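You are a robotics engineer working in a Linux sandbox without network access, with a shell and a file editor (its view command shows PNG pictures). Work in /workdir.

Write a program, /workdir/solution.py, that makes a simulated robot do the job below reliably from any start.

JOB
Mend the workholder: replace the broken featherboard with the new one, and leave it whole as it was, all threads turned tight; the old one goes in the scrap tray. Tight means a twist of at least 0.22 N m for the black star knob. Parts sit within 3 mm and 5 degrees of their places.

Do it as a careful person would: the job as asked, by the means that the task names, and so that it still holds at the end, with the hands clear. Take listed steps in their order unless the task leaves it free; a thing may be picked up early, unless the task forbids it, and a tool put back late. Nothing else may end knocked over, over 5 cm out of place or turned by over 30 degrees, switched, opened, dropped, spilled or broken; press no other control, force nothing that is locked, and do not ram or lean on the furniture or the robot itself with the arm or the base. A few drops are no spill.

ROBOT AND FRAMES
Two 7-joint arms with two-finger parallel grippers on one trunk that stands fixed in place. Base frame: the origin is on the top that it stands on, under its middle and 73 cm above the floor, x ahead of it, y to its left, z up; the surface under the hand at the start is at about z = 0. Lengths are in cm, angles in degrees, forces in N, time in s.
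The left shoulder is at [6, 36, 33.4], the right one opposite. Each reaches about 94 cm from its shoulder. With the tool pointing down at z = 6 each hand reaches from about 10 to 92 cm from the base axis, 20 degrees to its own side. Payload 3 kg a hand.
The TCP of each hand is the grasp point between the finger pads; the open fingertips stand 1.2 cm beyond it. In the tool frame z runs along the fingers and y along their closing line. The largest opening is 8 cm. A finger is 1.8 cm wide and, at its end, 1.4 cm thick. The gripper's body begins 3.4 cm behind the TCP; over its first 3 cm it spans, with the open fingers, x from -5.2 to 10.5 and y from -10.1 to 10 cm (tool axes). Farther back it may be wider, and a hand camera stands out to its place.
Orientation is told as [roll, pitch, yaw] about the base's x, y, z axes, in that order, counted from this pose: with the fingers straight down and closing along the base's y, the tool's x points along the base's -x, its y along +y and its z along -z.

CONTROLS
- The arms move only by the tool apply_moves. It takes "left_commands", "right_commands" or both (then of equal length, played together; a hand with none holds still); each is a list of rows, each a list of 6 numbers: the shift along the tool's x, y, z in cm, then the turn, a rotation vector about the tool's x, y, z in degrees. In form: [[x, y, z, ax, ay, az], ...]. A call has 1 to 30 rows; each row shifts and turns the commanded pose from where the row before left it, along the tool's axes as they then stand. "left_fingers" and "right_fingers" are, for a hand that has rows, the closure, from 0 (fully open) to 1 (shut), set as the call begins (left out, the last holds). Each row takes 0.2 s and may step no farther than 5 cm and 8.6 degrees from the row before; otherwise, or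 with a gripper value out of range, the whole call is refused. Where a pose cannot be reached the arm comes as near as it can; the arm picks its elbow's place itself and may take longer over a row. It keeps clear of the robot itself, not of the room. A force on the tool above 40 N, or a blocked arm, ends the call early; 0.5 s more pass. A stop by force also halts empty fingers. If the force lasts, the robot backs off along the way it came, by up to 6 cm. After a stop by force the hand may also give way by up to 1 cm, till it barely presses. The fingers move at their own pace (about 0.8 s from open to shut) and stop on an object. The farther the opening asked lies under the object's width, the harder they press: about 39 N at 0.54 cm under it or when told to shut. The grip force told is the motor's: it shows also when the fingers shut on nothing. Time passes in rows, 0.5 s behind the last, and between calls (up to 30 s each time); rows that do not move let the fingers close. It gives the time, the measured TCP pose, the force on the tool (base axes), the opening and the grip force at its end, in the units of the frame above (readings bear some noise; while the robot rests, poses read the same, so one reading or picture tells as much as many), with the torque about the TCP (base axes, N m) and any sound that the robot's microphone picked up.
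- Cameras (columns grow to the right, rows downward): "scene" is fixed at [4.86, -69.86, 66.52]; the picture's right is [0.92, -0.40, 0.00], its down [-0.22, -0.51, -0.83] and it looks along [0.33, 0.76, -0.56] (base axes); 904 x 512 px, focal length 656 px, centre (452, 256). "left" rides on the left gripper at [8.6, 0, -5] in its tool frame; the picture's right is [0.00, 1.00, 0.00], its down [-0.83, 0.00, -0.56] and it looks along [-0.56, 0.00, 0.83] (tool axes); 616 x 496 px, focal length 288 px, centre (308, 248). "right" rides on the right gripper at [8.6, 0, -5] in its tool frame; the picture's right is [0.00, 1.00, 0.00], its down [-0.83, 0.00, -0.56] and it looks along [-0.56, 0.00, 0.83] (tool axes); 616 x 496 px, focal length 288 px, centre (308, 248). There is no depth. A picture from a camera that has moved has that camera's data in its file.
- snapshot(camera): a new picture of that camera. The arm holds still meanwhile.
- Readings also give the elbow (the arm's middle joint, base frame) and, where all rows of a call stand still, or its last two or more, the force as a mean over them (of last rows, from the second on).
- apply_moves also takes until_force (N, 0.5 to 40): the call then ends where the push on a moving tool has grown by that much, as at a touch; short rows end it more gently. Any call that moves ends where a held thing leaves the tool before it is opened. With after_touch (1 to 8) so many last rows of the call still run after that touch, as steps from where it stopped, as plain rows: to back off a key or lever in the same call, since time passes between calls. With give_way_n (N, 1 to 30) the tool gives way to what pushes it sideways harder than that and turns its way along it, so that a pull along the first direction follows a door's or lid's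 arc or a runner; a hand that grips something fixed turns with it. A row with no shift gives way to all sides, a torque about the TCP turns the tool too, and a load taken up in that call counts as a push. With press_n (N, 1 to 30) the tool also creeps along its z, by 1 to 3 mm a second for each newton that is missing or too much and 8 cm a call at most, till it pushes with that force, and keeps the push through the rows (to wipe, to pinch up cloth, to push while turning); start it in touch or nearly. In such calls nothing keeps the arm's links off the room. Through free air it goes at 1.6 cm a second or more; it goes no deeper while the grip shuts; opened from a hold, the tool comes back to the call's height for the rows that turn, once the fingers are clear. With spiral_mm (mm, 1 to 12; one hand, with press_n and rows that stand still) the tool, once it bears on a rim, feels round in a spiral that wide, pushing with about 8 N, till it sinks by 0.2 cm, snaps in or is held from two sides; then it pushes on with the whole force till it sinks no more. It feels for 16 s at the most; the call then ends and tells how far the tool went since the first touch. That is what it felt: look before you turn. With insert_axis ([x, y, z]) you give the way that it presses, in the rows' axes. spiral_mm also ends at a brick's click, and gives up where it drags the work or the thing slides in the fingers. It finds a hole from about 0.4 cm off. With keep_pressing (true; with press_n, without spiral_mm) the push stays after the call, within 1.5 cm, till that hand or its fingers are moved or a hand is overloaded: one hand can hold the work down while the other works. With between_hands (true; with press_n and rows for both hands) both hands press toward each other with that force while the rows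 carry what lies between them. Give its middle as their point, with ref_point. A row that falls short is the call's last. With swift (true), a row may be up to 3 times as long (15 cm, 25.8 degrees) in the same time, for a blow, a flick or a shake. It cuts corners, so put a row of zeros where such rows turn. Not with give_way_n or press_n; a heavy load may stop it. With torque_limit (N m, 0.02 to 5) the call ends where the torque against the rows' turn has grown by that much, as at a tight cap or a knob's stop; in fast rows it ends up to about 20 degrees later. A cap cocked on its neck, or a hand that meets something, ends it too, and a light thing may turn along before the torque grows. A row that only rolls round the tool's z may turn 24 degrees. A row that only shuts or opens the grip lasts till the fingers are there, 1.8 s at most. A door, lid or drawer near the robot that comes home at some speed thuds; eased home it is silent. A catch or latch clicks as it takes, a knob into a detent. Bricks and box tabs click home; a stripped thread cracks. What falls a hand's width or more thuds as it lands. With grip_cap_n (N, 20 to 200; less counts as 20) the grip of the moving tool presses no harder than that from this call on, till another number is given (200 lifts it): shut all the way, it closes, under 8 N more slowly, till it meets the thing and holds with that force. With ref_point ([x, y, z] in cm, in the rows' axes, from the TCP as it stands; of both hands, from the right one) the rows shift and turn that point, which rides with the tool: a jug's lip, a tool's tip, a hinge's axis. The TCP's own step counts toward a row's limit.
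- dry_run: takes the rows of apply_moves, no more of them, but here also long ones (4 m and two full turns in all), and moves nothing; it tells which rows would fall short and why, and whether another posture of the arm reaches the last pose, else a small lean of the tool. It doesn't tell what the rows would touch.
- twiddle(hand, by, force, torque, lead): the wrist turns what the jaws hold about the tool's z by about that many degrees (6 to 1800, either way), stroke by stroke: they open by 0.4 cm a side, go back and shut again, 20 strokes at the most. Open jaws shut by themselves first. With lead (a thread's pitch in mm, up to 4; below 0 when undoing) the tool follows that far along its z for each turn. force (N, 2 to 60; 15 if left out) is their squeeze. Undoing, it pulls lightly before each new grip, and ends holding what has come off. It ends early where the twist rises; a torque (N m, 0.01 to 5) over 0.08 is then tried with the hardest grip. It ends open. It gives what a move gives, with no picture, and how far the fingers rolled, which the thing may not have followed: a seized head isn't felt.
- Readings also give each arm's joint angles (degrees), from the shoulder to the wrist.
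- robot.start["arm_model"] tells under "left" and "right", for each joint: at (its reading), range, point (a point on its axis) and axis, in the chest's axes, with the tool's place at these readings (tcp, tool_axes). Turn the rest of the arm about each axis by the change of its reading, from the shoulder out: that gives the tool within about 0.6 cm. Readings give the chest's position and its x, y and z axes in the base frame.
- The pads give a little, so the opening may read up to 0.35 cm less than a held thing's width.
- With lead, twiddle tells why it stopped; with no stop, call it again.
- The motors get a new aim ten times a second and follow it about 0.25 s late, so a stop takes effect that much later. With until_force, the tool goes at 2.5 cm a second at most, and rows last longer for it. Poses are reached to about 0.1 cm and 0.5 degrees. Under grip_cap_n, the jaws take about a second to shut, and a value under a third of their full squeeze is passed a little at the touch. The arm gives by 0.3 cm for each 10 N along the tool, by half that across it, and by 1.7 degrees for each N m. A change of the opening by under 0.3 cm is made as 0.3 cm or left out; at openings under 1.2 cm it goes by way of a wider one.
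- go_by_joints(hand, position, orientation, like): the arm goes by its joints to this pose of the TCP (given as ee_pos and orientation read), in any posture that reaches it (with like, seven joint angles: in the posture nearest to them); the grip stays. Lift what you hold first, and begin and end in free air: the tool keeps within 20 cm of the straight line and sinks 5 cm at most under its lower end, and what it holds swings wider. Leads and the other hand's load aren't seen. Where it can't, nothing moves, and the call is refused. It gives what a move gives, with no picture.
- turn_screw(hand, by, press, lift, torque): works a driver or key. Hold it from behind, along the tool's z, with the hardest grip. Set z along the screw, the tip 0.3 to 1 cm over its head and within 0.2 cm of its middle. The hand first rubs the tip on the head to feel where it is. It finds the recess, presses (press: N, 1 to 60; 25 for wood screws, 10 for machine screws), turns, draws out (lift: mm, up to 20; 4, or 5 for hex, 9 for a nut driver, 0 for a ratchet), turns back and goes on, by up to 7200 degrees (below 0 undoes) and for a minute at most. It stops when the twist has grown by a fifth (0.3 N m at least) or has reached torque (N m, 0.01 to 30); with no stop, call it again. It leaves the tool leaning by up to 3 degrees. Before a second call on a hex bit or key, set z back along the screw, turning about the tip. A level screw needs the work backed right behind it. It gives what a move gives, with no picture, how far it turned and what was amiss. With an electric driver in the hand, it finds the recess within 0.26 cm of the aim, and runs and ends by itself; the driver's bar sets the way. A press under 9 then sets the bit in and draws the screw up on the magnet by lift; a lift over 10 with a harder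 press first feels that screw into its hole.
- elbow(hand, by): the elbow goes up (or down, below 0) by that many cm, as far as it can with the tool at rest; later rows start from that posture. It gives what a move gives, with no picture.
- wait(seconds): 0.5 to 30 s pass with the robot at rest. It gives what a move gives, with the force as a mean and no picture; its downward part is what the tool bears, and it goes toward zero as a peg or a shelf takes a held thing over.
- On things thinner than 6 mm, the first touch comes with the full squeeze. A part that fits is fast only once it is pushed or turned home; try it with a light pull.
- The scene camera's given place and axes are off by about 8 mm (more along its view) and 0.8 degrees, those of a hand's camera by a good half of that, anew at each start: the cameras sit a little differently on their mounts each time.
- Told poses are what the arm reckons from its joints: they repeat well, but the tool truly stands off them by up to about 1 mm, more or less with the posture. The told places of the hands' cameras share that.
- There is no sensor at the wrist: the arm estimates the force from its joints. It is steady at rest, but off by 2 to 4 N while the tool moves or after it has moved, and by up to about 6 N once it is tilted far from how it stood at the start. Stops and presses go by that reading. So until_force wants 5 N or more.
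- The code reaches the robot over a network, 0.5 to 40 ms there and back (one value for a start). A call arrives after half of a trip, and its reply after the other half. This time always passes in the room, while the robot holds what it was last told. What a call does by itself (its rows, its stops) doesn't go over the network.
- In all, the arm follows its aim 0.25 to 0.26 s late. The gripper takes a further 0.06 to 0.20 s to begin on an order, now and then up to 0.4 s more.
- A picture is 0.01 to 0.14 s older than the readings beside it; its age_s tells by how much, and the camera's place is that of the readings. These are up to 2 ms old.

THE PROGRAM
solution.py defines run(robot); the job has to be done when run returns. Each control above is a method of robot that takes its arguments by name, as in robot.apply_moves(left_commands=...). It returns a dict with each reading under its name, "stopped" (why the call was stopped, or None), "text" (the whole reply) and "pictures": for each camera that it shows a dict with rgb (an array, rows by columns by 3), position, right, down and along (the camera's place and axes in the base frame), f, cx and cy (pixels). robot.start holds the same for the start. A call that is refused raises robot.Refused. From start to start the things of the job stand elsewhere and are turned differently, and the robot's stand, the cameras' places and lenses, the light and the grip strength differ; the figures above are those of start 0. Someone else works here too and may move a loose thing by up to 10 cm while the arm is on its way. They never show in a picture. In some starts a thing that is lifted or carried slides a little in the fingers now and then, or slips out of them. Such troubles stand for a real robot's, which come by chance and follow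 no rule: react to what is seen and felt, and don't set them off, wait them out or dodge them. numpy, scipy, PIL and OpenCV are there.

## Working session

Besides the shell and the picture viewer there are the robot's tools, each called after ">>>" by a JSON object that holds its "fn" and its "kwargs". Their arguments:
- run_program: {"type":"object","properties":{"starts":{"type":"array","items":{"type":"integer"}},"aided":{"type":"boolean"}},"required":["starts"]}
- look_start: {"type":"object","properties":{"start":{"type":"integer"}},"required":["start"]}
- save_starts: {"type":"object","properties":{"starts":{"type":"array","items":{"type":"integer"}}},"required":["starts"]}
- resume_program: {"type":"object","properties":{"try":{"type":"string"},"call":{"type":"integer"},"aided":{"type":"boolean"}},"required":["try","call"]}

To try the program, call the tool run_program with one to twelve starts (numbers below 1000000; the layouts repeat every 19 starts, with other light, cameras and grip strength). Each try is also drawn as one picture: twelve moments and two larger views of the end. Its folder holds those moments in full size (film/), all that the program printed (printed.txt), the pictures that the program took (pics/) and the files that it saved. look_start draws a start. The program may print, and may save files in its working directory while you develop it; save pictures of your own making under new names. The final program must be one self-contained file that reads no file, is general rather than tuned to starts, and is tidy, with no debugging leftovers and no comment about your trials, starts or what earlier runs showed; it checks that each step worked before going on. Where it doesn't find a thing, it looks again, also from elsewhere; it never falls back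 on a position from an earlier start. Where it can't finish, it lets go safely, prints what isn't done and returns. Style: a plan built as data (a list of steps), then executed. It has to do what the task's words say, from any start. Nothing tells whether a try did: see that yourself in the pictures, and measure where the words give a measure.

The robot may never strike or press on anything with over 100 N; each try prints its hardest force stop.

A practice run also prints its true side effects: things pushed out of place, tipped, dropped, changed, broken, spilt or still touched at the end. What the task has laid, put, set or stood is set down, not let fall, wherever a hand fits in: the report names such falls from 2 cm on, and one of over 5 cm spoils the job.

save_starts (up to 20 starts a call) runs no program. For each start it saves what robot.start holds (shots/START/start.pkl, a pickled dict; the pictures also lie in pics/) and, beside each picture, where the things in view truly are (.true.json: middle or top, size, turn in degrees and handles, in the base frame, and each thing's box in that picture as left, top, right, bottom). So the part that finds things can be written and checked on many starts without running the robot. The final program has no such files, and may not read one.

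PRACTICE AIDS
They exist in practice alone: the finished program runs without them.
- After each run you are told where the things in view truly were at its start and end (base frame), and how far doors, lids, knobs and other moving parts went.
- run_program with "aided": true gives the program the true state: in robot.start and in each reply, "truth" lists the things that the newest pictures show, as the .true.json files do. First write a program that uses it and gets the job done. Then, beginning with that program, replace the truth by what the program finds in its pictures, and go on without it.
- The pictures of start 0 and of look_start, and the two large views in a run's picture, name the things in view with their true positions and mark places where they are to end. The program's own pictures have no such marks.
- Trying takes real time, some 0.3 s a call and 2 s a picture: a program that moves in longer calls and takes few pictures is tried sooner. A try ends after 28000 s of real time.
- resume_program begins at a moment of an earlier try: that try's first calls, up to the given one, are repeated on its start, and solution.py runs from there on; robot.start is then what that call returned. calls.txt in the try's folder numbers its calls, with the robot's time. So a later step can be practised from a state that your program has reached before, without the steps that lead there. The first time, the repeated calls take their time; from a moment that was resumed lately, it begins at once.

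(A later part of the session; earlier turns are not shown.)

```bash
cd /workdir && cat dev/src/e_job.py
```

```text
# ---------------------------------------------------------------- doing the job

FOUND = 0.55         # the rating from which a thing counts as seen
SURE = 0.75          # and from which no second look is needed
AT_ITS_PLACE = 0.25  # how much the colour counts where a thing is expected
STROKE = 240.0       # the turn of one stroke on a knob
TIGHT = 0.5          # N m asked for at the wrist, well above the least that counts as tight
ATTEMPTS = 8


class Job:
    """The steps of the plan, and the moves that they are made of."""

    def __init__(self, robot):
        self.robot = robot
        self.arms = [Arm(robot, side) for side in ("left", "right")]
        self.scene = Scene(self.arms)
        self.setbacks = 0   # how often the present step has failed

    # ---- moving about

    def move(self, arm, goal):
        """Takes a hand up, across and down through free air."""
        start, legs = self.scene.crossing(arm, goal)
        if start[2, 3] > arm.aim[2, 3]:
            self.steer(arm, start, 3)
        for end, joints in legs:
            stopped = arm.swing(end, joints)
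            self.check_grip(arm)
            if stopped or arm.settle() > 1:
                arm.balked.append(goal[:2, 3])
                raise Trouble(f"the {arm.side} hand did not arrive")
        if end[2, 3] > goal[2, 3]:
            self.steer(arm, goal, 3)

    def rest(self, arm):
        if length(step_between(arm.aim, arm.lookout())) > 3:
            self.move(arm, arm.lookout())

    def travel(self, arm, goal):
        """Moves a hand, with the other one out of the way."""
        for other in self.arms:
            if other is not arm:
                self.rest(other)
        if length(step_between(arm.aim, goal)) > 1.5:
            self.move(arm, goal)

    def steer(self, arm, goal, stride=2.0):
        """Goes straight to a pose where nothing is expected to be in the way, and corrects any miss."""
        for _ in range(2):
            stopped = arm.glide(goal, stride)
            self.check_grip(arm)
            if stopped:
                raise Trouble(f"the {arm.side} hand was stopped")
            if arm.settle() < SLOP:
                return

    def feel(self, arm, goal, stride, force):
        """Goes straight to a pose, ready to stop at a touch; tells whether there was one."""
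        stopped = arm.glide(goal, stride, until_force=force)
        self.check_grip(arm)
        return bool(stopped)

    def lift(self, arm):
        self.steer(arm, hovering(arm.aim), 1.2 if arm.part else 2.5)

    def check_grip(self, arm):
        """Notes a part that has left the fingers as lying right under them."""
        part = arm.part
        if part and ("left the tool" in (arm.reply["stopped"] or "") or arm.opening < arm.pinch - 0.8):
            frame = arm.tool @ arm.grasp
            frame = pose(*frame[:2, 3], 0, heading(frame[:, 0]))
            part.frame, part.dropped, arm.part = shifted(frame, z=-self.scene.fall(part, frame)), True, None
            raise Trouble(f"the {part.name} left the fingers")

    # ---- looking

    def view_of(self, arm, thing, wish):
        """A view of a thing from near the wished pose, or None if the arm can get none."""
        viewpoint = self.scene.viewpoint(arm, thing, wish)[1]
        if viewpoint is None:
            return None
        self.travel(arm, viewpoint)
        return arm.look(self.scene.blocks(thing))

    @staticmethod
    def over(arm, thing, height, turn=0.0):
        """The pose of a hand right over a thing, turned from the middle of its range."""
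        return arm.tool_at(*arm.polar(thing.middle), height, MIDDLE_ROLL + turn)

    def find_on_studs(self, views, part, height):
        """The part's best pose on its studs, and its rating; near the given height it is taken to be there."""
        seat, spin = self.scene.seat(part), span(30, 5) * (part.kind is KNOB)
        guesses = around(seat, [0], [0], np.arange(0, STUD_TOP - seat[2, 3] + 0.2, 0.2), [0], [0], np.unique(spin))
        tilt = 3 * (part.kind.size > 5)
        frame, score = search(views, part.kind, guesses, (0.12, 0.12, 0.12, 0, 0, spin.max() / 10),
                              (0.1, 0.1, 0.5, tilt, tilt, 1 + spin.max() / 10), AT_ITS_PLACE)
        if abs(frame[2, 3] - height) < 0.5:
            frame = pose(*seat[:2, 3], height, heading((frame if part.kind is KNOB else seat)[:, 0]))
        return frame, score * (apart(frame, seat) < 0.6)

    def sight(self, arm, thing, wish):
        """Looks at a thing from near the wished pose, and tells whether it is still where it was."""
        view, before = self.view_of(arm, thing, wish), thing.frame
        if view is None:
            raise Trouble(f"no view of the {thing.name}")
        if thing.on_studs:
            frame, score = self.find_on_studs([view], thing, before[2, 3])
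        else:
            spin = (span(30, 5) if thing.kind is KNOB else span(3, 1.5)) * (thing.kind is not WASHER)
            guesses = around(before, span(1.2, 0.3), span(1.2, 0.3), [0], [0], [0], np.unique(spin))
            swing = 5 * (thing.kind is not WASHER)
            frame, score = search([view], thing.kind, guesses, (0.2, 0.2, 0, 0, 0, swing / 2.5),
                                  (1, 1, 0, 0, 0, swing), AT_ITS_PLACE)
            moved, better = lying_about([view], thing.kind, before[:3, 3], 13, self.scene.ruled_out(thing))
            if better > score + 0.07 and apart(moved, frame) > 0.5:
                frame, score = moved, better
        if score < FOUND:
            self.hunt(thing)
            return False
        self.scene.locate(thing, frame)
        return apart(frame, before) < 2 and abs(frame[2, 3] - before[2, 3]) < 0.3

    def look_round(self, part, *radii):
        """Looks from three sides for a part that may lie anyhow; notes its likeliest pose and gives the rating."""
        def wishes(arm):
            return [self.over(arm, part, 24, turn) @ pose(5) for turn in (-100, 0, 100)]

        scene = self.scene
        arm = min(self.arms, key=lambda arm: 5 * (not arm.calibrated) + scene.viewpoint(arm, part, wishes(arm)[1])[0])
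        self.attune(arm)
        part.on_studs = False
        views = [view for view in (self.view_of(arm, part, wish) for wish in wishes(arm)) if view]
        frame, score = part.frame, 0.0
        for radius in radii:
            if views and score < SURE:
                find = fallen(views, part.kind, scene.ground_for(part, radius), part.middle, radius,
                              scene.ruled_out(part))
                frame, score = max((frame, score), find, key=lambda find: find[1])
        if views and apart(part.frame, scene.plate.frame) < 25:
            threaded, as_good = self.find_on_studs(views, part, part.seat[2, 3])
            if as_good > max(score - 0.08, FOUND):
                frame, score, part.on_studs = threaded, as_good, True
        if score > FOUND - 0.15:
            scene.locate(part, frame)
        return score

    def hunt(self, thing):
        """Looks for a thing that is not at its place: round about first, then all over the table."""
        last, thing.ghosts = thing.frame, ()
        if not isinstance(thing, Part):
            return self.survey([thing])
        if self.look_round(thing, 11, 26) > SURE and apart(thing.frame, last) < 9:
            return
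        try:
            while self.look_round(thing, 5) < FOUND:
                thing.ghosts += (thing.middle,)
                if len(thing.ghosts) > 3:
                    raise Trouble(f"the {thing.name} is not found")
                self.survey([thing], thing.kind.rests)
            last = thing.frame
        finally:
            thing.frame, thing.ghosts = last, ()

    def survey(self, things=None, rests=(np.eye(4),)):
        """Finds things from high above, from more and more places."""
        scene = self.scene
        missing = list(things or (scene.plate, scene.leaflet, scene.tray, scene.parts["new featherboard"]))
        views = []
        for swing, roll, tilt in ((0, 0, 22), (35, 0, 22), (0, 70, 5), (0, -70, 5), (0, 0, 0), (35, -70, 5)):
            for arm in [self.holder] if self.holder else self.arms:
                self.travel(arm, arm.lookout(swing, roll, tilt))
                views.append(arm.look())
            for thing in list(missing):
                for view in views:
                    view.veil(view.own + scene.blocks(thing) + (scene.bounds(None) if things else []))
                found = [lying_about([view], thing.kind, np.array([40.0, 0, 0]), 85, scene.ruled_out(thing), rests)
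                         for view in views[-2:]]
                frames = np.array([frame for frame, _ in found])
                scores = rating(views, thing.kind, frames, 0.8) * [score > FOUND for _, score in found]
                if scores.max() > 0.65:
                    scene.locate(thing, frames[scores.argmax()])
                    missing.remove(thing)
                elif thing is scene.plate:
                    break
            if not missing:
                return
        if missing != [scene.leaflet]:
            raise Trouble(f"the {missing[0].name} is nowhere to be seen")

    def calibrate(self, arm, thing):
        """Measures how the camera sits on the hand, and with that the thing, from views all round it."""
        whole = thing is self.scene.plate and self.scene.in_place(self.scene.parts["orange featherboard"])
        kind = ASSEMBLY if whole else thing.kind
        views, alone = [], []
        for turn, aside in ((90, 7), (90, -7), (0, 0), (-90, -7), (-90, 7)):
            view = self.view_of(arm, thing, self.over(arm, thing, 19, turn) @ pose(-2, aside))
            if view:
                guesses = around(thing.frame, span(2, 0.5), span(2, 0.5), span(1.8, 0.6), [0], [0], [0])
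                frame, score = search([view], kind, guesses, (0.3, 0.3, 0.4, 0.6, 0.6, 1.5), (1, 1, 1, 1, 1, 2), 0)
                if score > FOUND:
                    views.append(view)
                    alone.append(frame)
        if len(views) < 4:
            raise Trouble(f"too few good views of the {thing.name}")
        frame = thing.frame @ twists(np.mean([step_between(thing.frame, one) for one in alone], 0) * (1, 1, 0, 0, 0, 1))
        mount = twists(np.mean([step_between(view.camera, frame @ inverse(one) @ view.camera)
                                for view, one in zip(views, alone)], 0))
        for view in views:
            view.camera = view.camera @ mount
        for reaches in ((8, 6, 4, 3, 2), (2, 2, 2)):
            self.scene.locate(thing, frame)
            for view in views:
                view.veil(view.own + self.scene.blocks(thing))
            frame, correction = refine(views, kind.shape, frame, (1, 1, 0, 0, 0, 3), reaches,
                                       (0.6, 0.6, 1, 0.7, 0.7, 0.7))
            mount = mount @ correction
        if min(edge_match([view], kind, frame[None])[0] for view in views) < FOUND:
            raise Trouble(f"the views of the {thing.name} do not agree")
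        self.scene.locate(thing, frame)
        arm.mount, arm.calibrated = arm.mount @ mount, True
        if thing is self.scene.plate:
            self.scene.measurer = arm

    def remeasure(self, arm, view):
        """Corrects the workholder's place by a view that shows enough of it."""
        plate = self.scene.plate
        if view and view.share_seen(PLATE, plate.frame) > 0.15:
            self.scene.locate(plate, refine([view], PLATE.shape, plate.frame, (0.2, 0.2, 0, 0, 0, 0.3), (5, 3, 2, 2))[0])
            self.scene.measurer = arm

    def attune(self, arm, for_studs=False):
        """Makes an arm ready for fine work, by the workholder or else by a long part in its reach."""
        scene = self.scene
        if not arm.calibrated:
            things = [scene.plate] + [part for part in scene.parts.values()
                                      if not part.on_studs and part.kind.size > 5 and lean(part.frame) < LEVEL]
            thing = min(things, key=lambda thing: max(abs(arm.polar(thing.middle)[0] - 46), 22))
            if thing is not scene.plate:
                view = self.view_of(arm, thing, self.over(arm, thing, 30))
                frame, score = lying_about([view], thing.kind, thing.frame[:3, 3], 13) if view else (None, 0)
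                if score > FOUND:
                    scene.locate(thing, frame)
            self.calibrate(arm, thing)
        if for_studs and arm is not scene.measurer:
            self.remeasure(arm, self.view_of(arm, scene.plate, self.over(arm, scene.plate, 17)))

    def look_in_hand(self, arm):
        """Measures how the held part sits in the fingers, and the workholder if that lies below."""
        view, kind = arm.look(with_part=False), arm.part.kind
        camera, view.camera = view.camera, inverse(view.tool) @ view.camera
        best = (0.0, None)
        for slide, swing in ((1.25, 9 * (kind.size > 5)), (3.0, 45)):
            along = span(slide + 7 * (kind.size > 5), 0.25)
            guesses = around(arm.grasp, along, [0], np.arange(-0.5, slide, 0.25), [0], span(swing, 3), [0])
            tilt = min(swing, 1)
            grasp, score = search([view], kind, guesses, (0.15, 0.05, 0.15, 0.5 * tilt, 2 * tilt, 0.5),
                                  (0.5, 0.1, 0.5, tilt, 4 * tilt, 1), colour=0)
            best = (score, grasp) if score > best[0] + 0.08 else best
            if best[0] > 0.62:
                break
        if best[0] < 0.45:
            raise Trouble(f"the {arm.part.name} does not sit in the fingers as it should")
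        arm.grasp, view.camera = best[1], camera
        if apart(view.tool, self.scene.plate.frame) < 8:
            self.remeasure(arm, view.veil(arm.in_the_way(view.tool) + self.scene.blocks(self.scene.plate)))

    # ---- taking and putting

    def drag_clear(self, part):
        """Slides a part that the fingers cannot get round into the open, under their tips."""
        haul = None if part.on_studs else self.scene.haul(part)
        if haul is None:
            raise Trouble(f"there is no way to take the {part.name}")
        arm, tool, shift = haul
        self.attune(arm)
        arm.fingers(0)
        self.travel(arm, hovering(tool))
        self.steer(arm, shifted(tool, z=2.5), 1.5)
        if self.feel(arm, shifted(tool, z=-1), 0.3, 6):
            arm.press(5, [arm.aim] * 5 + line_to(arm.aim, shifted(arm.aim, *shift * 1.15), 0.2))
            part.frame = shifted(part.frame, *shift)
        self.lift(arm)
        self.hunt(part)

    def approach(self, part, target):
        """Puts open fingers round a part, ready for the way to its target; gives the arm."""
        for _ in range(5):
            hold, stopover = self.scene.route(part, target)
            if hold is None:
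                self.drag_clear(part)
                continue
            arm, arm.stopover = hold.arm, stopover
            self.attune(arm, part.on_studs or (target == "studs" and not stopover))
            if lean(part.frame) > LEVEL or self.sight(arm, part, hovering(part.frame @ inverse(hold.grasp))):
< truncated lines 298-323 >
...t; gives the arm."""
        arm = self.approach(part, target)
        if part.on_studs and part.kind is KNOB:
            self.unscrew(arm, part)
        else:
            self.grip(arm, part)
        from_studs, part.on_studs, part.dropped = part.on_studs, False, False
        arm.part, arm.grasp = part, inverse(arm.tool) @ part.frame
        if from_studs and self.feel(arm, hovering(arm.aim), 0.5, 25):
            raise Trouble(f"the {part.name} does not come off the studs")
        if not from_studs:
            self.lift(arm)
        return arm

    def let_go(self, arm, play=PLAY):
        part, frame = arm.part, arm.tool @ arm.grasp
        if self.scene.fall(part, frame) > 3.5:
            raise Trouble(f"nothing bears the {part.name}")
        part.frame, arm.part = frame, None
        arm.fingers(arm.opening + play)
        if lean(arm.aim) < 160:
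            self.steer(arm, arm.aim @ pose(z=-9 * length(arm.aim[:2, 2])))
        self.lift(arm)

    def bring_over(self, arm, target, places):
        """Carries the held part to above the best of the places, and looks how it is held; gives that place."""
        for measured in (False, True):
            place = self.scene.berth(arm, arm.part, arm.grasp, target, places)[1]
            if place is None:
                raise Trouble(f"the {arm.part.name} cannot go to the {target} as it is held")
            if not measured or np.linalg.norm(step_between(hovering(place @ inverse(arm.grasp)), arm.aim)) > 6:
                self.travel(arm, hovering(place @ inverse(arm.grasp)))
            if not measured:
                plate = self.scene.plate.frame
                self.look_in_hand(arm)
                drift = self.scene.plate.frame @ inverse(plate) if target == "studs" else np.eye(4)
                places = by_cost((cost + np.abs(frame - place).sum(), drift @ frame) for cost, frame in places)
        return place

    def set_down(self, arm, target, places):
        """Lowers the held part on to one of the places till it touches, and lets go."""
        part = arm.part
        place = self.bring_over(arm, target, places)
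        tool, leaning = place @ inverse(arm.grasp), LEVEL < lean(place) < 180 - LEVEL
        self.steer(arm, hovering(tool))
        self.steer(arm, shifted(tool, z=3.5), 1.5)
        blocked = self.feel(arm, shifted(tool, z=0.8), 0.5, 9) and arm.tool[2, 3] > tool[2, 3] + 1.1
        if (blocked or not self.feel(arm, shifted(tool, z=-1.0), 0.2, 6)) and not leaning:
            self.scene.clutter.append(block(circle(3, *place[:2, 3], 8), 0, 9))
            raise Trouble(f"the {part.name} did not come to rest where it should")
        self.let_go(arm, TRAY_PLAY if target == "tray" else PLAY)
        part.frame = shifted(place, z=-self.scene.fall(part, place))
        if leaning:
            self.hunt(part)

    def unload(self, arm):
        """Feels the held part down on to a free place, however it sits in the fingers, and lets go."""
        part, frame = arm.part, arm.tool @ arm.grasp
        rest = shifted(frame, *-frame[:2, 3], -part.kind.shape.points(frame)[:, 2].min())
        place = self.scene.berth(arm, part, arm.grasp, "table", self.scene.places(part, "table", rest))[1]
        if place is not None and self.setbacks < ATTEMPTS - 2:
            self.travel(arm, hovering(place @ inverse(arm.grasp)))
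        for force in (7, 12):
            if self.scene.fall(part, arm.tool @ arm.grasp) > 0.4:
                self.feel(arm, shifted(arm.aim, z=-arm.aim[2, 3]), 0.3, force)
        self.let_go(arm)

    def slide_on(self, arm):
        """Lowers the held part over the studs; a knob only on to the stud's tip."""
        part = arm.part
        places = self.scene.places(part, "studs")
        if part.kind is KNOB:
            wound_back = MIDDLE_ROLL + arm.sense * 0.4 * STROKE
            places = by_cost((abs(arm.joints_for(frame @ inverse(arm.grasp))[6] - wound_back) / 10, frame)
                             for _, frame in places)
        place = self.bring_over(arm, "studs", places)
        seat = place @ inverse(arm.grasp)
        tip = shifted(seat, z=STUD_TOP - place[2, 3])
        self.steer(arm, hovering(tip))
        self.steer(arm, shifted(tip, z=0.9), 0.8)
        drift = 0.7 * (arm.aim - arm.tool)[:2, 3]
        self.feel(arm, shifted(tip, *drift, 0.4), 0.2, 8)
        self.feel(arm, shifted(arm.aim, z=-1.2), 0.15, 8)
        sunk = tip[2, 3] - arm.tool[2, 3]
        if (sunk < -0.05 or self.setbacks % 2) if part.kind is KNOB else sunk < 0.5:
            arm.press(8, spiral_mm=4)
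            self.check_grip(arm)
        if part.kind is KNOB:
            return
        if arm.tool[2, 3] > tip[2, 3] - 0.5:
            raise Trouble(f"the {part.name} did not go over the studs")
        depth = max(seat[2, 3] - 0.2, LOWEST_OVER_STUDS)
        if arm.tool[2, 3] > depth + 0.3:
            self.feel(arm, shifted(arm.aim, z=depth - arm.aim[2, 3]), 0.4, 14)
        if arm.tool[2, 3] > max(seat[2, 3] + 0.8, 5.1):
            arm.press(10, give_way_n=3)

    # ---- the knobs

    def wind(self, arm, knob, yaw, per_row=24.0, threaded=True, press=None, **options):
        """Turns the hand about the knob's stud, following its thread; gives why it stopped."""
        start, count = arm.aim, max(int(np.ceil(abs(yaw) / per_row - 1e-6)), 1)
        axis = self.scene.seat(knob)[:3, 3]
        lead = PITCH / 360 * threaded
        path = [turned(start, axis, turn, turn * lead) for turn in np.linspace(0, yaw, count + 1)[1:]]
        stopped = arm.press(press, path) if press else arm.follow(path, **options)
        if threaded:
            done = yaw if not stopped else yaw / 2 + wrapped(heading(arm.tool[:, 0]) - heading(start[:, 0]) - yaw / 2)
            knob.frame = turned(knob.frame, axis, done, done * lead)
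        return stopped

    @staticmethod
    def turn_left(arm, way):
        """The yaw that is left to the end of a stroke, anticlockwise (way 1) or clockwise (way -1)."""
        return arm.sense * (MIDDLE_ROLL - arm.joints[6]) + way * STROKE / 2

    def regrip(self, arm, knob, way):
        """Lets go of a knob on its stud, turns back, and takes it again across its flats."""
        arm.fingers(5.2)
        arm.settle()
        yaw = heading(-arm.aim[:, 0])
        yaw += wrapped(heading(knob.frame[:, 0]) - yaw, 60)
        back = -way * 60 * np.floor(-way * self.turn_left(arm, -way) / 60 + 0.4)
        centred, halfway, ready = (pose(*knob.frame[:3, 3], yaw + share * back) @ pose(z=knob.hold) @ DOWN
                                   for share in (0, 0.5, 1))
        path = line_to(arm.aim, centred, 1) + line_to(centred, halfway, 1, 24) + line_to(halfway, ready, 1, 24)
        if arm.follow(path) or (arm.settle() > SLOP and arm.glide(ready)):
            raise Trouble(f"the hand is not free round the {knob.name}")
        self.grip(arm, knob)
        across_points = arm.pinch > 4.05
        knob.frame = pose(*knob.frame[:3, 3], heading(arm.aim[:, 0]) + 30 * across_points)

    def on_thread(self, arm):
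        """Pulls lightly at the held knob, and tells whether the thread holds it."""
        start, height = arm.aim, arm.tool[2, 3]
        if self.feel(arm, shifted(start, z=0.7), 0.15, 8) and arm.tool[2, 3] < height + 0.3:
            arm.glide(start)
            return True
        return False

    def unscrew(self, arm, knob):
        for _ in range(16):
            self.regrip(arm, knob, 1)
            if self.wind(arm, knob, self.turn_left(arm, 1)):
                raise Trouble(f"the {knob.name} is stuck")
            if knob.frame[2, 3] > STUD_TOP - 0.45:
                grasp = inverse(arm.tool) @ knob.frame
                if not self.on_thread(arm):
                    knob.frame = arm.tool @ grasp
                    return
        raise Trouble(f"the {knob.name} does not come off")

    def start_thread(self, arm, knob):
        """Turns the held knob on the stud's tip, and makes sure that the thread has taken it."""
        self.wind(arm, knob, self.turn_left(arm, -1), 8, threaded=False, press=5)
        self.check_grip(arm)
        if not self.on_thread(arm):
            raise Trouble(f"the thread did not take the {knob.name}")
        knob.frame = pose(*self.scene.seat(knob)[:2, 3], STUD_TOP - 0.22, heading((arm.tool @ arm.grasp)[:, 0]))
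        arm.part, knob.on_studs = None, True

    def screw_down(self, arm, knob):
        """Runs a started knob down its stud till it bears on the washer."""
        for _ in range(16):
            self.regrip(arm, knob, -1)
            near = knob.frame[2, 3] < knob.seat[2, 3] + 0.3 or self.setbacks
            per_row, torque = (10, 0.35) if near else (24, 0.6)
            if "torque" in self.wind(arm, knob, self.turn_left(arm, -1), per_row, torque_limit=torque):
                return
            knob.frame[2, 3] = max(knob.frame[2, 3], knob.seat[2, 3])
        raise Trouble(f"the {knob.name} does not come to bear")

    def twist_tight(self, arm, knob):
        for _ in range(4):
            self.regrip(arm, knob, -1)
            stopped = arm.call("twiddle", by=480, force=30, lead=10 * PITCH, torque=TIGHT)
            if "rose to the torque" in stopped:
                arm.fingers(5.2)
                self.lift(arm)
                return
            knob.frame = pose(*knob.frame[:2, 3], max(arm.tool[2, 3] - knob.hold, knob.seat[2, 3]),
                              heading(arm.tool[:, 0]))
        raise Trouble(f"the {knob.name} does not get tight")

    # ---- the steps

    def measure_workholder(self):
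        scene = self.scene
        holds = [scene.holds(part, part.frame, True) for part in scene.parts.values() if part.on_studs]
        costs = [sum(min([hold.cost for hold in some if hold.arm is arm], default=NO_WAY) for some in holds)
                 for arm in self.arms]
        self.calibrate(self.arms[int(np.argmin(costs))], scene.plate)
        scene.reserve([part for part in scene.parts.values() if part.on_studs and part.kind is not OLD_BOARD])

    @property
    def holder(self):
        """The arm that holds a part, if any."""
        return next((arm for arm in self.arms if arm.part), None)

    def carry(self, part, target):
        """Gets a part into a hand that can take it to its target, by way of the table if need be; gives the arm."""
        for _ in range(6):
            arm = self.holder or self.take(part, target)
            if not arm.stopover:
                return arm
            self.set_down(arm, "table", arm.stopover)
        raise Trouble(f"the {part.name} does not get to the {target}")

    def to_lay_again(self, part):
        """Whether a part that fell into its place is still to be taken up and set down properly."""
        return part.dropped and self.setbacks < 3

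    def put_aside(self, part):
        for _ in range(6):
            if not self.holder and self.scene.lies_ready(part):
                return
            arm = self.holder or self.take(part, "table")
            self.set_down(arm, "table", arm.stopover or self.scene.places(part, "table"))
            if lean(part.frame) < LEVEL:
                return
        raise Trouble(f"the {part.name} does not get to lie flat")

    def scrap(self, part):
        scene, tray = self.scene, self.scene.tray
        if self.holder or not scene.in_tray(part) or self.to_lay_again(part):
            arm = self.carry(part, "tray")
            self.sight(arm, tray, pose(*tray.frame[:2, 3], 18, heading(tray.frame[:, 0])) @ DOWN)
            self.set_down(arm, "tray", scene.places(part, "tray"))
        arm = min(self.arms, key=lambda arm: 20 * (not arm.calibrated) + apart(arm.aim, part.frame))
        self.sight(arm, tray, self.over(arm, tray, 18))
        self.sight(arm, part, arm.aim)
        if not scene.in_tray(part):
            raise Trouble(f"the {part.name} is not in the tray")

    def fit(self, part):
        if not self.scene.in_place(part) or self.to_lay_again(part):
            arm = self.carry(part, "studs")
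            self.slide_on(arm)
            self.let_go(arm)
            part.frame, part.on_studs = self.scene.seat(part), True
            self.sight(arm, part, arm.aim)
        if not self.scene.in_place(part):
            raise Trouble(f"the {part.name} is not in its place")

    def screw_on(self, knob):
        if knob.on_studs:
            arm = self.approach(knob, "studs")
        else:
            arm = self.carry(knob, "studs")
            self.slide_on(arm)
            self.start_thread(arm, knob)
        self.screw_down(arm, knob)
        self.twist_tight(arm, knob)
        knob.frame = self.scene.seat(knob)
        self.sight(arm, knob, arm.aim)
        if not self.scene.in_place(knob):
            raise Trouble(f"the {knob.name} is not in its place")

    def empty_hands(self):
        if self.holder:
            self.unload(self.holder)

    def withdraw(self):
        for arm in self.arms:
            self.rest(arm)

    def recover(self, part=None):
        """Brings the hands up into free air, and finds out what has become of the part."""
        for arm in self.arms:
            if arm.aim[2, 3] > HOVER - 0.5:
                continue
            if not arm.part:
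                arm.fingers(arm.opening + PLAY)
                self.lift(arm)
            elif self.feel(arm, hovering(arm.aim), 0.4, 25):
                self.let_go(arm)
        if part and self.setbacks % 2 == 0:
            self.empty_hands()
        if part and not self.holder:
            self.hunt(part)

    def attempt(self, action, *names):
        """Does a step, trying again after trouble; gives the last trouble if it never worked."""
        parts = [self.scene.parts[name] for name in names]
        for self.setbacks in range(ATTEMPTS):
            try:
                if self.setbacks:
                    self.recover(*parts)
                getattr(self, action)(*parts)
                return None
            except (Trouble, ValueError, self.robot.Refused) as error:
                trouble = error
        return trouble


PLAN = [
    ("survey",),
    ("measure_workholder",),
    ("put_aside", "rear knob"),
    ("put_aside", "front knob"),
    ("put_aside", "rear washer"),
    ("put_aside", "front washer"),
    ("put_aside", "orange featherboard"),
    ("put_aside", "spacer"),
    ("scrap", "broken featherboard"),
    ("fit", "new featherboard"),
    ("fit", "spacer"),
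    ("fit", "orange featherboard"),
    ("fit", "front washer"),
    ("fit", "rear washer"),
    ("screw_on", "front knob"),
    ("screw_on", "rear knob"),
    ("withdraw",),
]


def run(robot):
    job = Job(robot)
    for number, step in enumerate(PLAN):
        trouble = job.attempt(*step)
        if trouble:
            job.attempt("empty_hands")
            job.attempt("withdraw")
            print(f"Stopped: {trouble}. Not done:", "; ".join(" ".join(rest) for rest in PLAN[number:]))
            return
    print("The workholder is mended.")
```

```bash
cd /workdir && sed -n 283,326p dev/src/e_job.py; cat dev/src/d_scene.py | head -230
```

```text
            arm.press(5, [arm.aim] * 5 + line_to(arm.aim, shifted(arm.aim, *shift * 1.15), 0.2))
            part.frame = shifted(part.frame, *shift)
        self.lift(arm)
        self.hunt(part)

    def approach(self, part, target):
        """Puts open fingers round a part, ready for the way to its target; gives the arm."""
        for _ in range(5):
            hold, stopover = self.scene.route(part, target)
            if hold is None:
                self.drag_clear(part)
                continue
            arm, arm.stopover = hold.arm, stopover
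            self.attune(arm, part.on_studs or (target == "studs" and not stopover))
            if lean(part.frame) > LEVEL or self.sight(arm, part, hovering(part.frame @ inverse(hold.grasp))):
                break
        else:
            raise Trouble(f"the {part.name} is not where it was")
        tool = part.frame @ inverse(hold.grasp)
        if part.on_studs:
            tool[2, 3] = max(tool[2, 3], LOWEST_OVER_STUDS)
        points = part.kind.shape.points(inverse(tool) @ part.frame)
        top = points[np.abs(points[:, 0]) < 1.5, 2].min()
        near = tool @ pose(z=min(top - 2, (5 - tool[2, 3]) / tool[2, 2], -0.5))
        arm.fingers(part.width(hold.grasp) + PLAY)
        self.travel(arm, hovering(near))
        self.steer(arm, near, 1.5)
        if self.feel(arm, tool, 0.4, 9) and np.linalg.norm((arm.tool - tool)[:3, 3]) > 0.35:
            raise Trouble(f"something is in the way of the {part.name}")
        return arm

    @staticmethod
    def grip(arm, part):
        width = part.width(inverse(arm.aim) @ part.frame)
        arm.fingers(0)
        arm.pinch = arm.opening
        if abs(arm.pinch - width) > 0.6:
            raise Trouble(f"the fingers did not get the {part.name}")

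    def take(self, part, target):
        """Picks a part up for the way to its target; gives the arm."""
        arm = self.approach(part, target)
        if part.on_studs and part.kind is KNOB:
            self.unscrew(arm, part)


# ---------------------------------------------------------------- the things of the job

HOVER = 13.5               # height of the TCP between moves, clear of the whole stack
LOWEST_OVER_STUDS = 3.97   # any lower, and the gripper's body meets the studs
LEVEL = 4.0                # the lean up to which a part lies level
PLAY = 1.3                 # how much wider than a part the open fingers stand
TRAY_PLAY = 0.7            # and how much between the walls of the tray
NO_WAY = 100.0             # the cost of what cannot be done

STUD_BLOCKS = [block(rectangle(x - 0.8, x + 0.8, -0.8, 0.8), 0, STUD_TOP) for x in STUDS]
FULL_STACK = [block(rectangle(-6.5, 13.4, -2.7, 2.7), 0, 6.6), block(rectangle(-6.2, 6.2, -2.2, 2.2), 0, 10.1)]
TRUNK = [block(circle(5, count=8), 0, 100)]
WALLS = [block(rectangle(-200, -57, -200, 200), 0, 100), block(rectangle(-200, 200, 38, 200), 0, 100)]
TABLE = [block(circle(300, count=4), -50, 0)]


@dataclass(eq=False)
class Thing:
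    """Something on the table, with its pose as last seen."""
    name: str
    kind: Kind
    frame: np.ndarray = None
    on_studs: bool = False
    ghosts: tuple = ()        # places where it has just been looked for in vain

    @property
    def middle(self):
        return placed(self.frame, self.kind.middle)

    def blocks(self):
        return [] if self.frame is None else blocks_at(self.frame, self.kind.shape.blocks)


@dataclass(eq=False)
class Part(Thing):
    """A part of the workholder, and how the fingers take it."""
    seat: np.ndarray = None   # its place in the workholder's frame
    waist: float = 0.0        # height of the middle of the gripped faces
    hold: float = 0.0         # height of the TCP in the plain grip
    turns: int = 2            # how many ways round it can be gripped
    shifts: tuple = (0.0,)    # where along its x it can be gripped
    fussy: bool = False       # whether it goes on the studs only in a plain grip
    berth: np.ndarray = None  # the place on the table that is kept free for it
    dropped: bool = False     # whether it came to its place by a fall

    def width(self, grasp):
        return float(np.ptp(self.kind.shape.points(grasp)[:, 1]))

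    @cached_property
    def grips(self):
        """The poses that the tool can have in the part's frame, and their costs: 0 for a plain grip."""
        pinches = [(0.0, pose(yaw=360 * turn / self.turns)) for turn in range(self.turns)]
        if self.kind is KNOB:
            pinches += [(1.5, frame @ pose(yaw=30)) for _, frame in pinches]
        elif self.kind is not WASHER:
            pinches += [(1.5, frame @ pose(roll=90)) for _, frame in pinches]
        tilts = [(0.01 * abs(tilt), pose(pitch=180 + tilt)) for tilt in range(-180, 180, 15)]
        depths = [(3 * abs(back), pose(z=self.waist - self.hold - back)) for back in (0, 0.3, 0.65, 1, -0.6)]
        spots = [(0.4 * abs(x), pose(x, z=self.waist)) for x in self.shifts]
        ways = list(itertools.product(spots, pinches, tilts, depths))
        return (np.array([np.linalg.multi_dot([frame for _, frame in way]) for way in ways]),
                np.array([sum(cost for cost, _ in way) for way in ways]))


@dataclass(eq=False)
class Hold:
    """A way to take a part: with which arm, and the part's pose in its tool's axes."""
    cost: float
    arm: Arm
    grasp: np.ndarray
    plain: bool


def make_parts():
    board = dict(waist=0.7, shifts=(0.0, 2.0, 4.0, 7.0, -2.0, -4.0))
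    parts = [
        Part("broken featherboard", OLD_BOARD, seat=pose(z=1.8), hold=1.75, **board),
        Part("new featherboard", NEW_BOARD, seat=pose(z=1.8), hold=1.75, fussy=True, **board),
        Part("spacer", SPACER, seat=pose(z=3.2), waist=1.0, hold=1.6, shifts=(0.0, 3.0, -3.0)),
        Part("orange featherboard", ORANGE_BOARD, seat=pose(z=5.2), hold=1.4, **board),
    ]
    for end, x in zip(("rear", "front"), STUDS):
        parts.append(Part(f"{end} washer", WASHER, seat=pose(x, z=6.6), waist=0.4, hold=1.35, turns=24))
        parts.append(Part(f"{end} knob", KNOB, seat=pose(x, z=7.4), waist=2.05, hold=2.2, turns=6, fussy=True))
    for part in parts:
        part.on_studs = part.kind is not NEW_BOARD
    return {part.name: part for part in parts}


def hovering(tool):
    return shifted(tool, z=max(HOVER - tool[2, 3], 2.0))


def by_cost(options):
    return sorted(options, key=lambda option: option[0])


def cheapest(options, extra):
    """The option for which its own cost, listed with it in rising order, plus extra is least."""
    best = (NO_WAY, None)
    for cost, option in options:
        if cost >= best[0]:
            break
        best = min(best, (cost + extra(option), option), key=lambda pair: pair[0])
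    return best


class Scene:
    """Where everything is, and where the hands can go."""

    def __init__(self, arms):
        self.arms = arms
        self.plate = Thing("workholder", PLATE)
        self.leaflet = Thing("leaflet", LEAFLET)
        self.tray = Thing("scrap tray", TRAY)
        self.parts = make_parts()
        self.clutter = []      # blocks where something unknown was felt
        self.measurer = None   # the arm that last measured the workholder; the arms disagree a little

    def seat(self, part):
        return self.plate.frame @ part.seat

    def locate(self, thing, frame):
        """Notes where a thing is; what is on the studs goes with the workholder."""
        if thing is self.plate:
            for part in self.parts.values():
                if part.on_studs:
                    part.frame = frame @ (part.seat if part.frame is None else inverse(thing.frame) @ part.frame)
        elif thing.kind.period == 180 and thing.frame is not None and frame[:, 0] @ thing.frame[:, 0] < 0:
            frame = frame @ pose(yaw=180)
        thing.frame = frame

    def in_place(self, part):
        return part.on_studs and part.frame[2, 3] < part.seat[2, 3] + 0.3

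    def in_tray(self, part):
        points = part.kind.shape.points(inverse(self.tray.frame) @ part.frame)
        return bool((np.abs(points) < (12.2, 5.7, 3.0)).all())

    def blocks(self, but=None, workholder=True):
        """The blocks of everything on the table, but for one thing and perhaps the workholder."""
        left_out = [but] + [arm.part for arm in self.arms]
        things = [self.leaflet, self.tray] + [part for part in self.parts.values() if workholder or not part.on_studs]
        blocks = [planes for thing in things if thing not in left_out for planes in thing.blocks()]
        if workholder and self.plate.frame is not None and but is not self.plate:
            blocks += self.plate.blocks() + blocks_at(self.plate.frame, STUD_BLOCKS)
        return blocks

    def ruled_out(self, thing):
        """Where a thing is not: at its ghosts, or where the others of the same shape are."""
        return [*thing.ghosts, *(other.middle for other in self.parts.values() if other is not thing
                                 and other.kind.size == thing.kind.size and other.frame is not None)]

    def ground_for(self, part, reach):
        """What a part can have come to lie on, with the places where it cannot be raised out of sight."""
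        barred = self.bounds(None)
        if self.leaflet.frame is not None:
            barred += blocks_at(self.leaflet.frame, [block(rectangle(-20, 20, -8.5, 8.5), 0, 100)])
        return Ground(self.blocks(part) + barred, part.middle, reach + part.kind.size)

    def fall(self, part, frame):
        """How far the part would drop from this pose."""
        ground = Ground(self.blocks(part), frame[:3, 3], 15)
        return -float(ground.lift_for(part.kind.shape.points(frame)))

    def walls(self):
        return [] if self.plate.frame is None else blocks_at(self.plate.frame, WALLS)

    def robot(self, arm):
        """What of the robot itself an arm has to keep away from."""
        blocks = list(TRUNK)
        for other in self.arms:
            blocks.append(block(circle(10.3, *other.shoulder[:2], 12), 0, 45))
            if arm and other is not arm:
                blocks.append(block(circle(12.5, *other.shoulder[:2], 12), 22, 70))
                blocks.append(block(circle(14, *other.lookout()[:2, 3], 8), 52, 100))
        return blocks

    def bounds(self, arm):
        return self.walls() + self.robot(arm)

    @staticmethod
    def hindrance(arm, tool, opening, blocks, give=0.0):
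        """The cost of having the hand at a pose and on the way to it: 0 if easy, NO_WAY if it cannot be."""
        way = np.array([tool, hovering(tool), tool @ pose(z=-3)])
        strain = arm.strain(way[:2]).max()
        fingers = placed(tool, finger_points(opening))
        if strain > 1 or fingers[:, 2].min() < 0.1 - 2 * give:
            return NO_WAY
        body = placed_at_each(way, BODY).reshape(-1, 3)
        body_gap, finger_gap = min(clearance(body, blocks), body[:, 2].min()), clearance(fingers, blocks)
        if body_gap < 0.2 or finger_gap < 0.1 - give:
            return NO_WAY
        balked = sum(np.linalg.norm(place - tool[:2, 3]) < 4 for place in arm.balked)
        return 4 * strain ** 2 + 2 * max(0, 2 - body_gap) + 6 * max(0, 0.6 - finger_gap) + 5 * balked

    def holds(self, part, frame, on_studs, margin=5.0):
        """The ways to take the part at frame that cost at most a margin more than the best, in order."""
        tools, odd = part.grips
        placings = frame @ tools
        slant, skew = 180 - lean(placings), np.degrees(np.arcsin(np.clip(np.abs(placings[:, 2, 1]), 0, 1)))
        backward = (part.kind.period == 360) & (tools[:, 0, 0] > 0)
        costs = odd + 0.14 * slant + 0.1 * skew + 0.7 * backward
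        usable = (odd == 0) if on_studs else (slant < 53) & (skew < 12 + 2 * part.kind.size)
        blocks = {arm: self.blocks(part, not on_studs) + self.bounds(arm) for arm in self.arms}
        holds, best = [], NO_WAY
        for i in sorted(np.flatnonzero(usable), key=costs.__getitem__):
            if costs[i] > best + margin:
                break
            if clearance(placed(tools[i], BODY), part.kind.shape.blocks) < 0.3:
                continue
            grasp = inverse(tools[i])
            for arm in self.arms:
                cost = costs[i] + 2 * (not arm.calibrated) + 0.5 * (arm is not self.measurer)
                cost += self.hindrance(arm, placings[i], part.width(grasp) + PLAY, blocks[arm])
                if cost < NO_WAY:
                    holds.append(Hold(cost, arm, grasp, odd[i] == 0))
                    best = min(best, cost)
        return sorted(holds, key=lambda hold: hold.cost)

    def lies_ready(self, part):
        """Whether a part lies upright on the table, where it is easy to take."""
        flat = lean(part.frame) < LEVEL and part.frame[2, 3] < TRAY_FLOOR / 2
        return flat and any(hold.plain and hold.cost < 2 for hold in self.holds(part, part.frame, False, 2))

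    def places(self, part, target, rest=np.eye(4)):
        """The poses at which the part may end on the studs, in the tray or on the table, with their costs."""
        if target == "studs":
```

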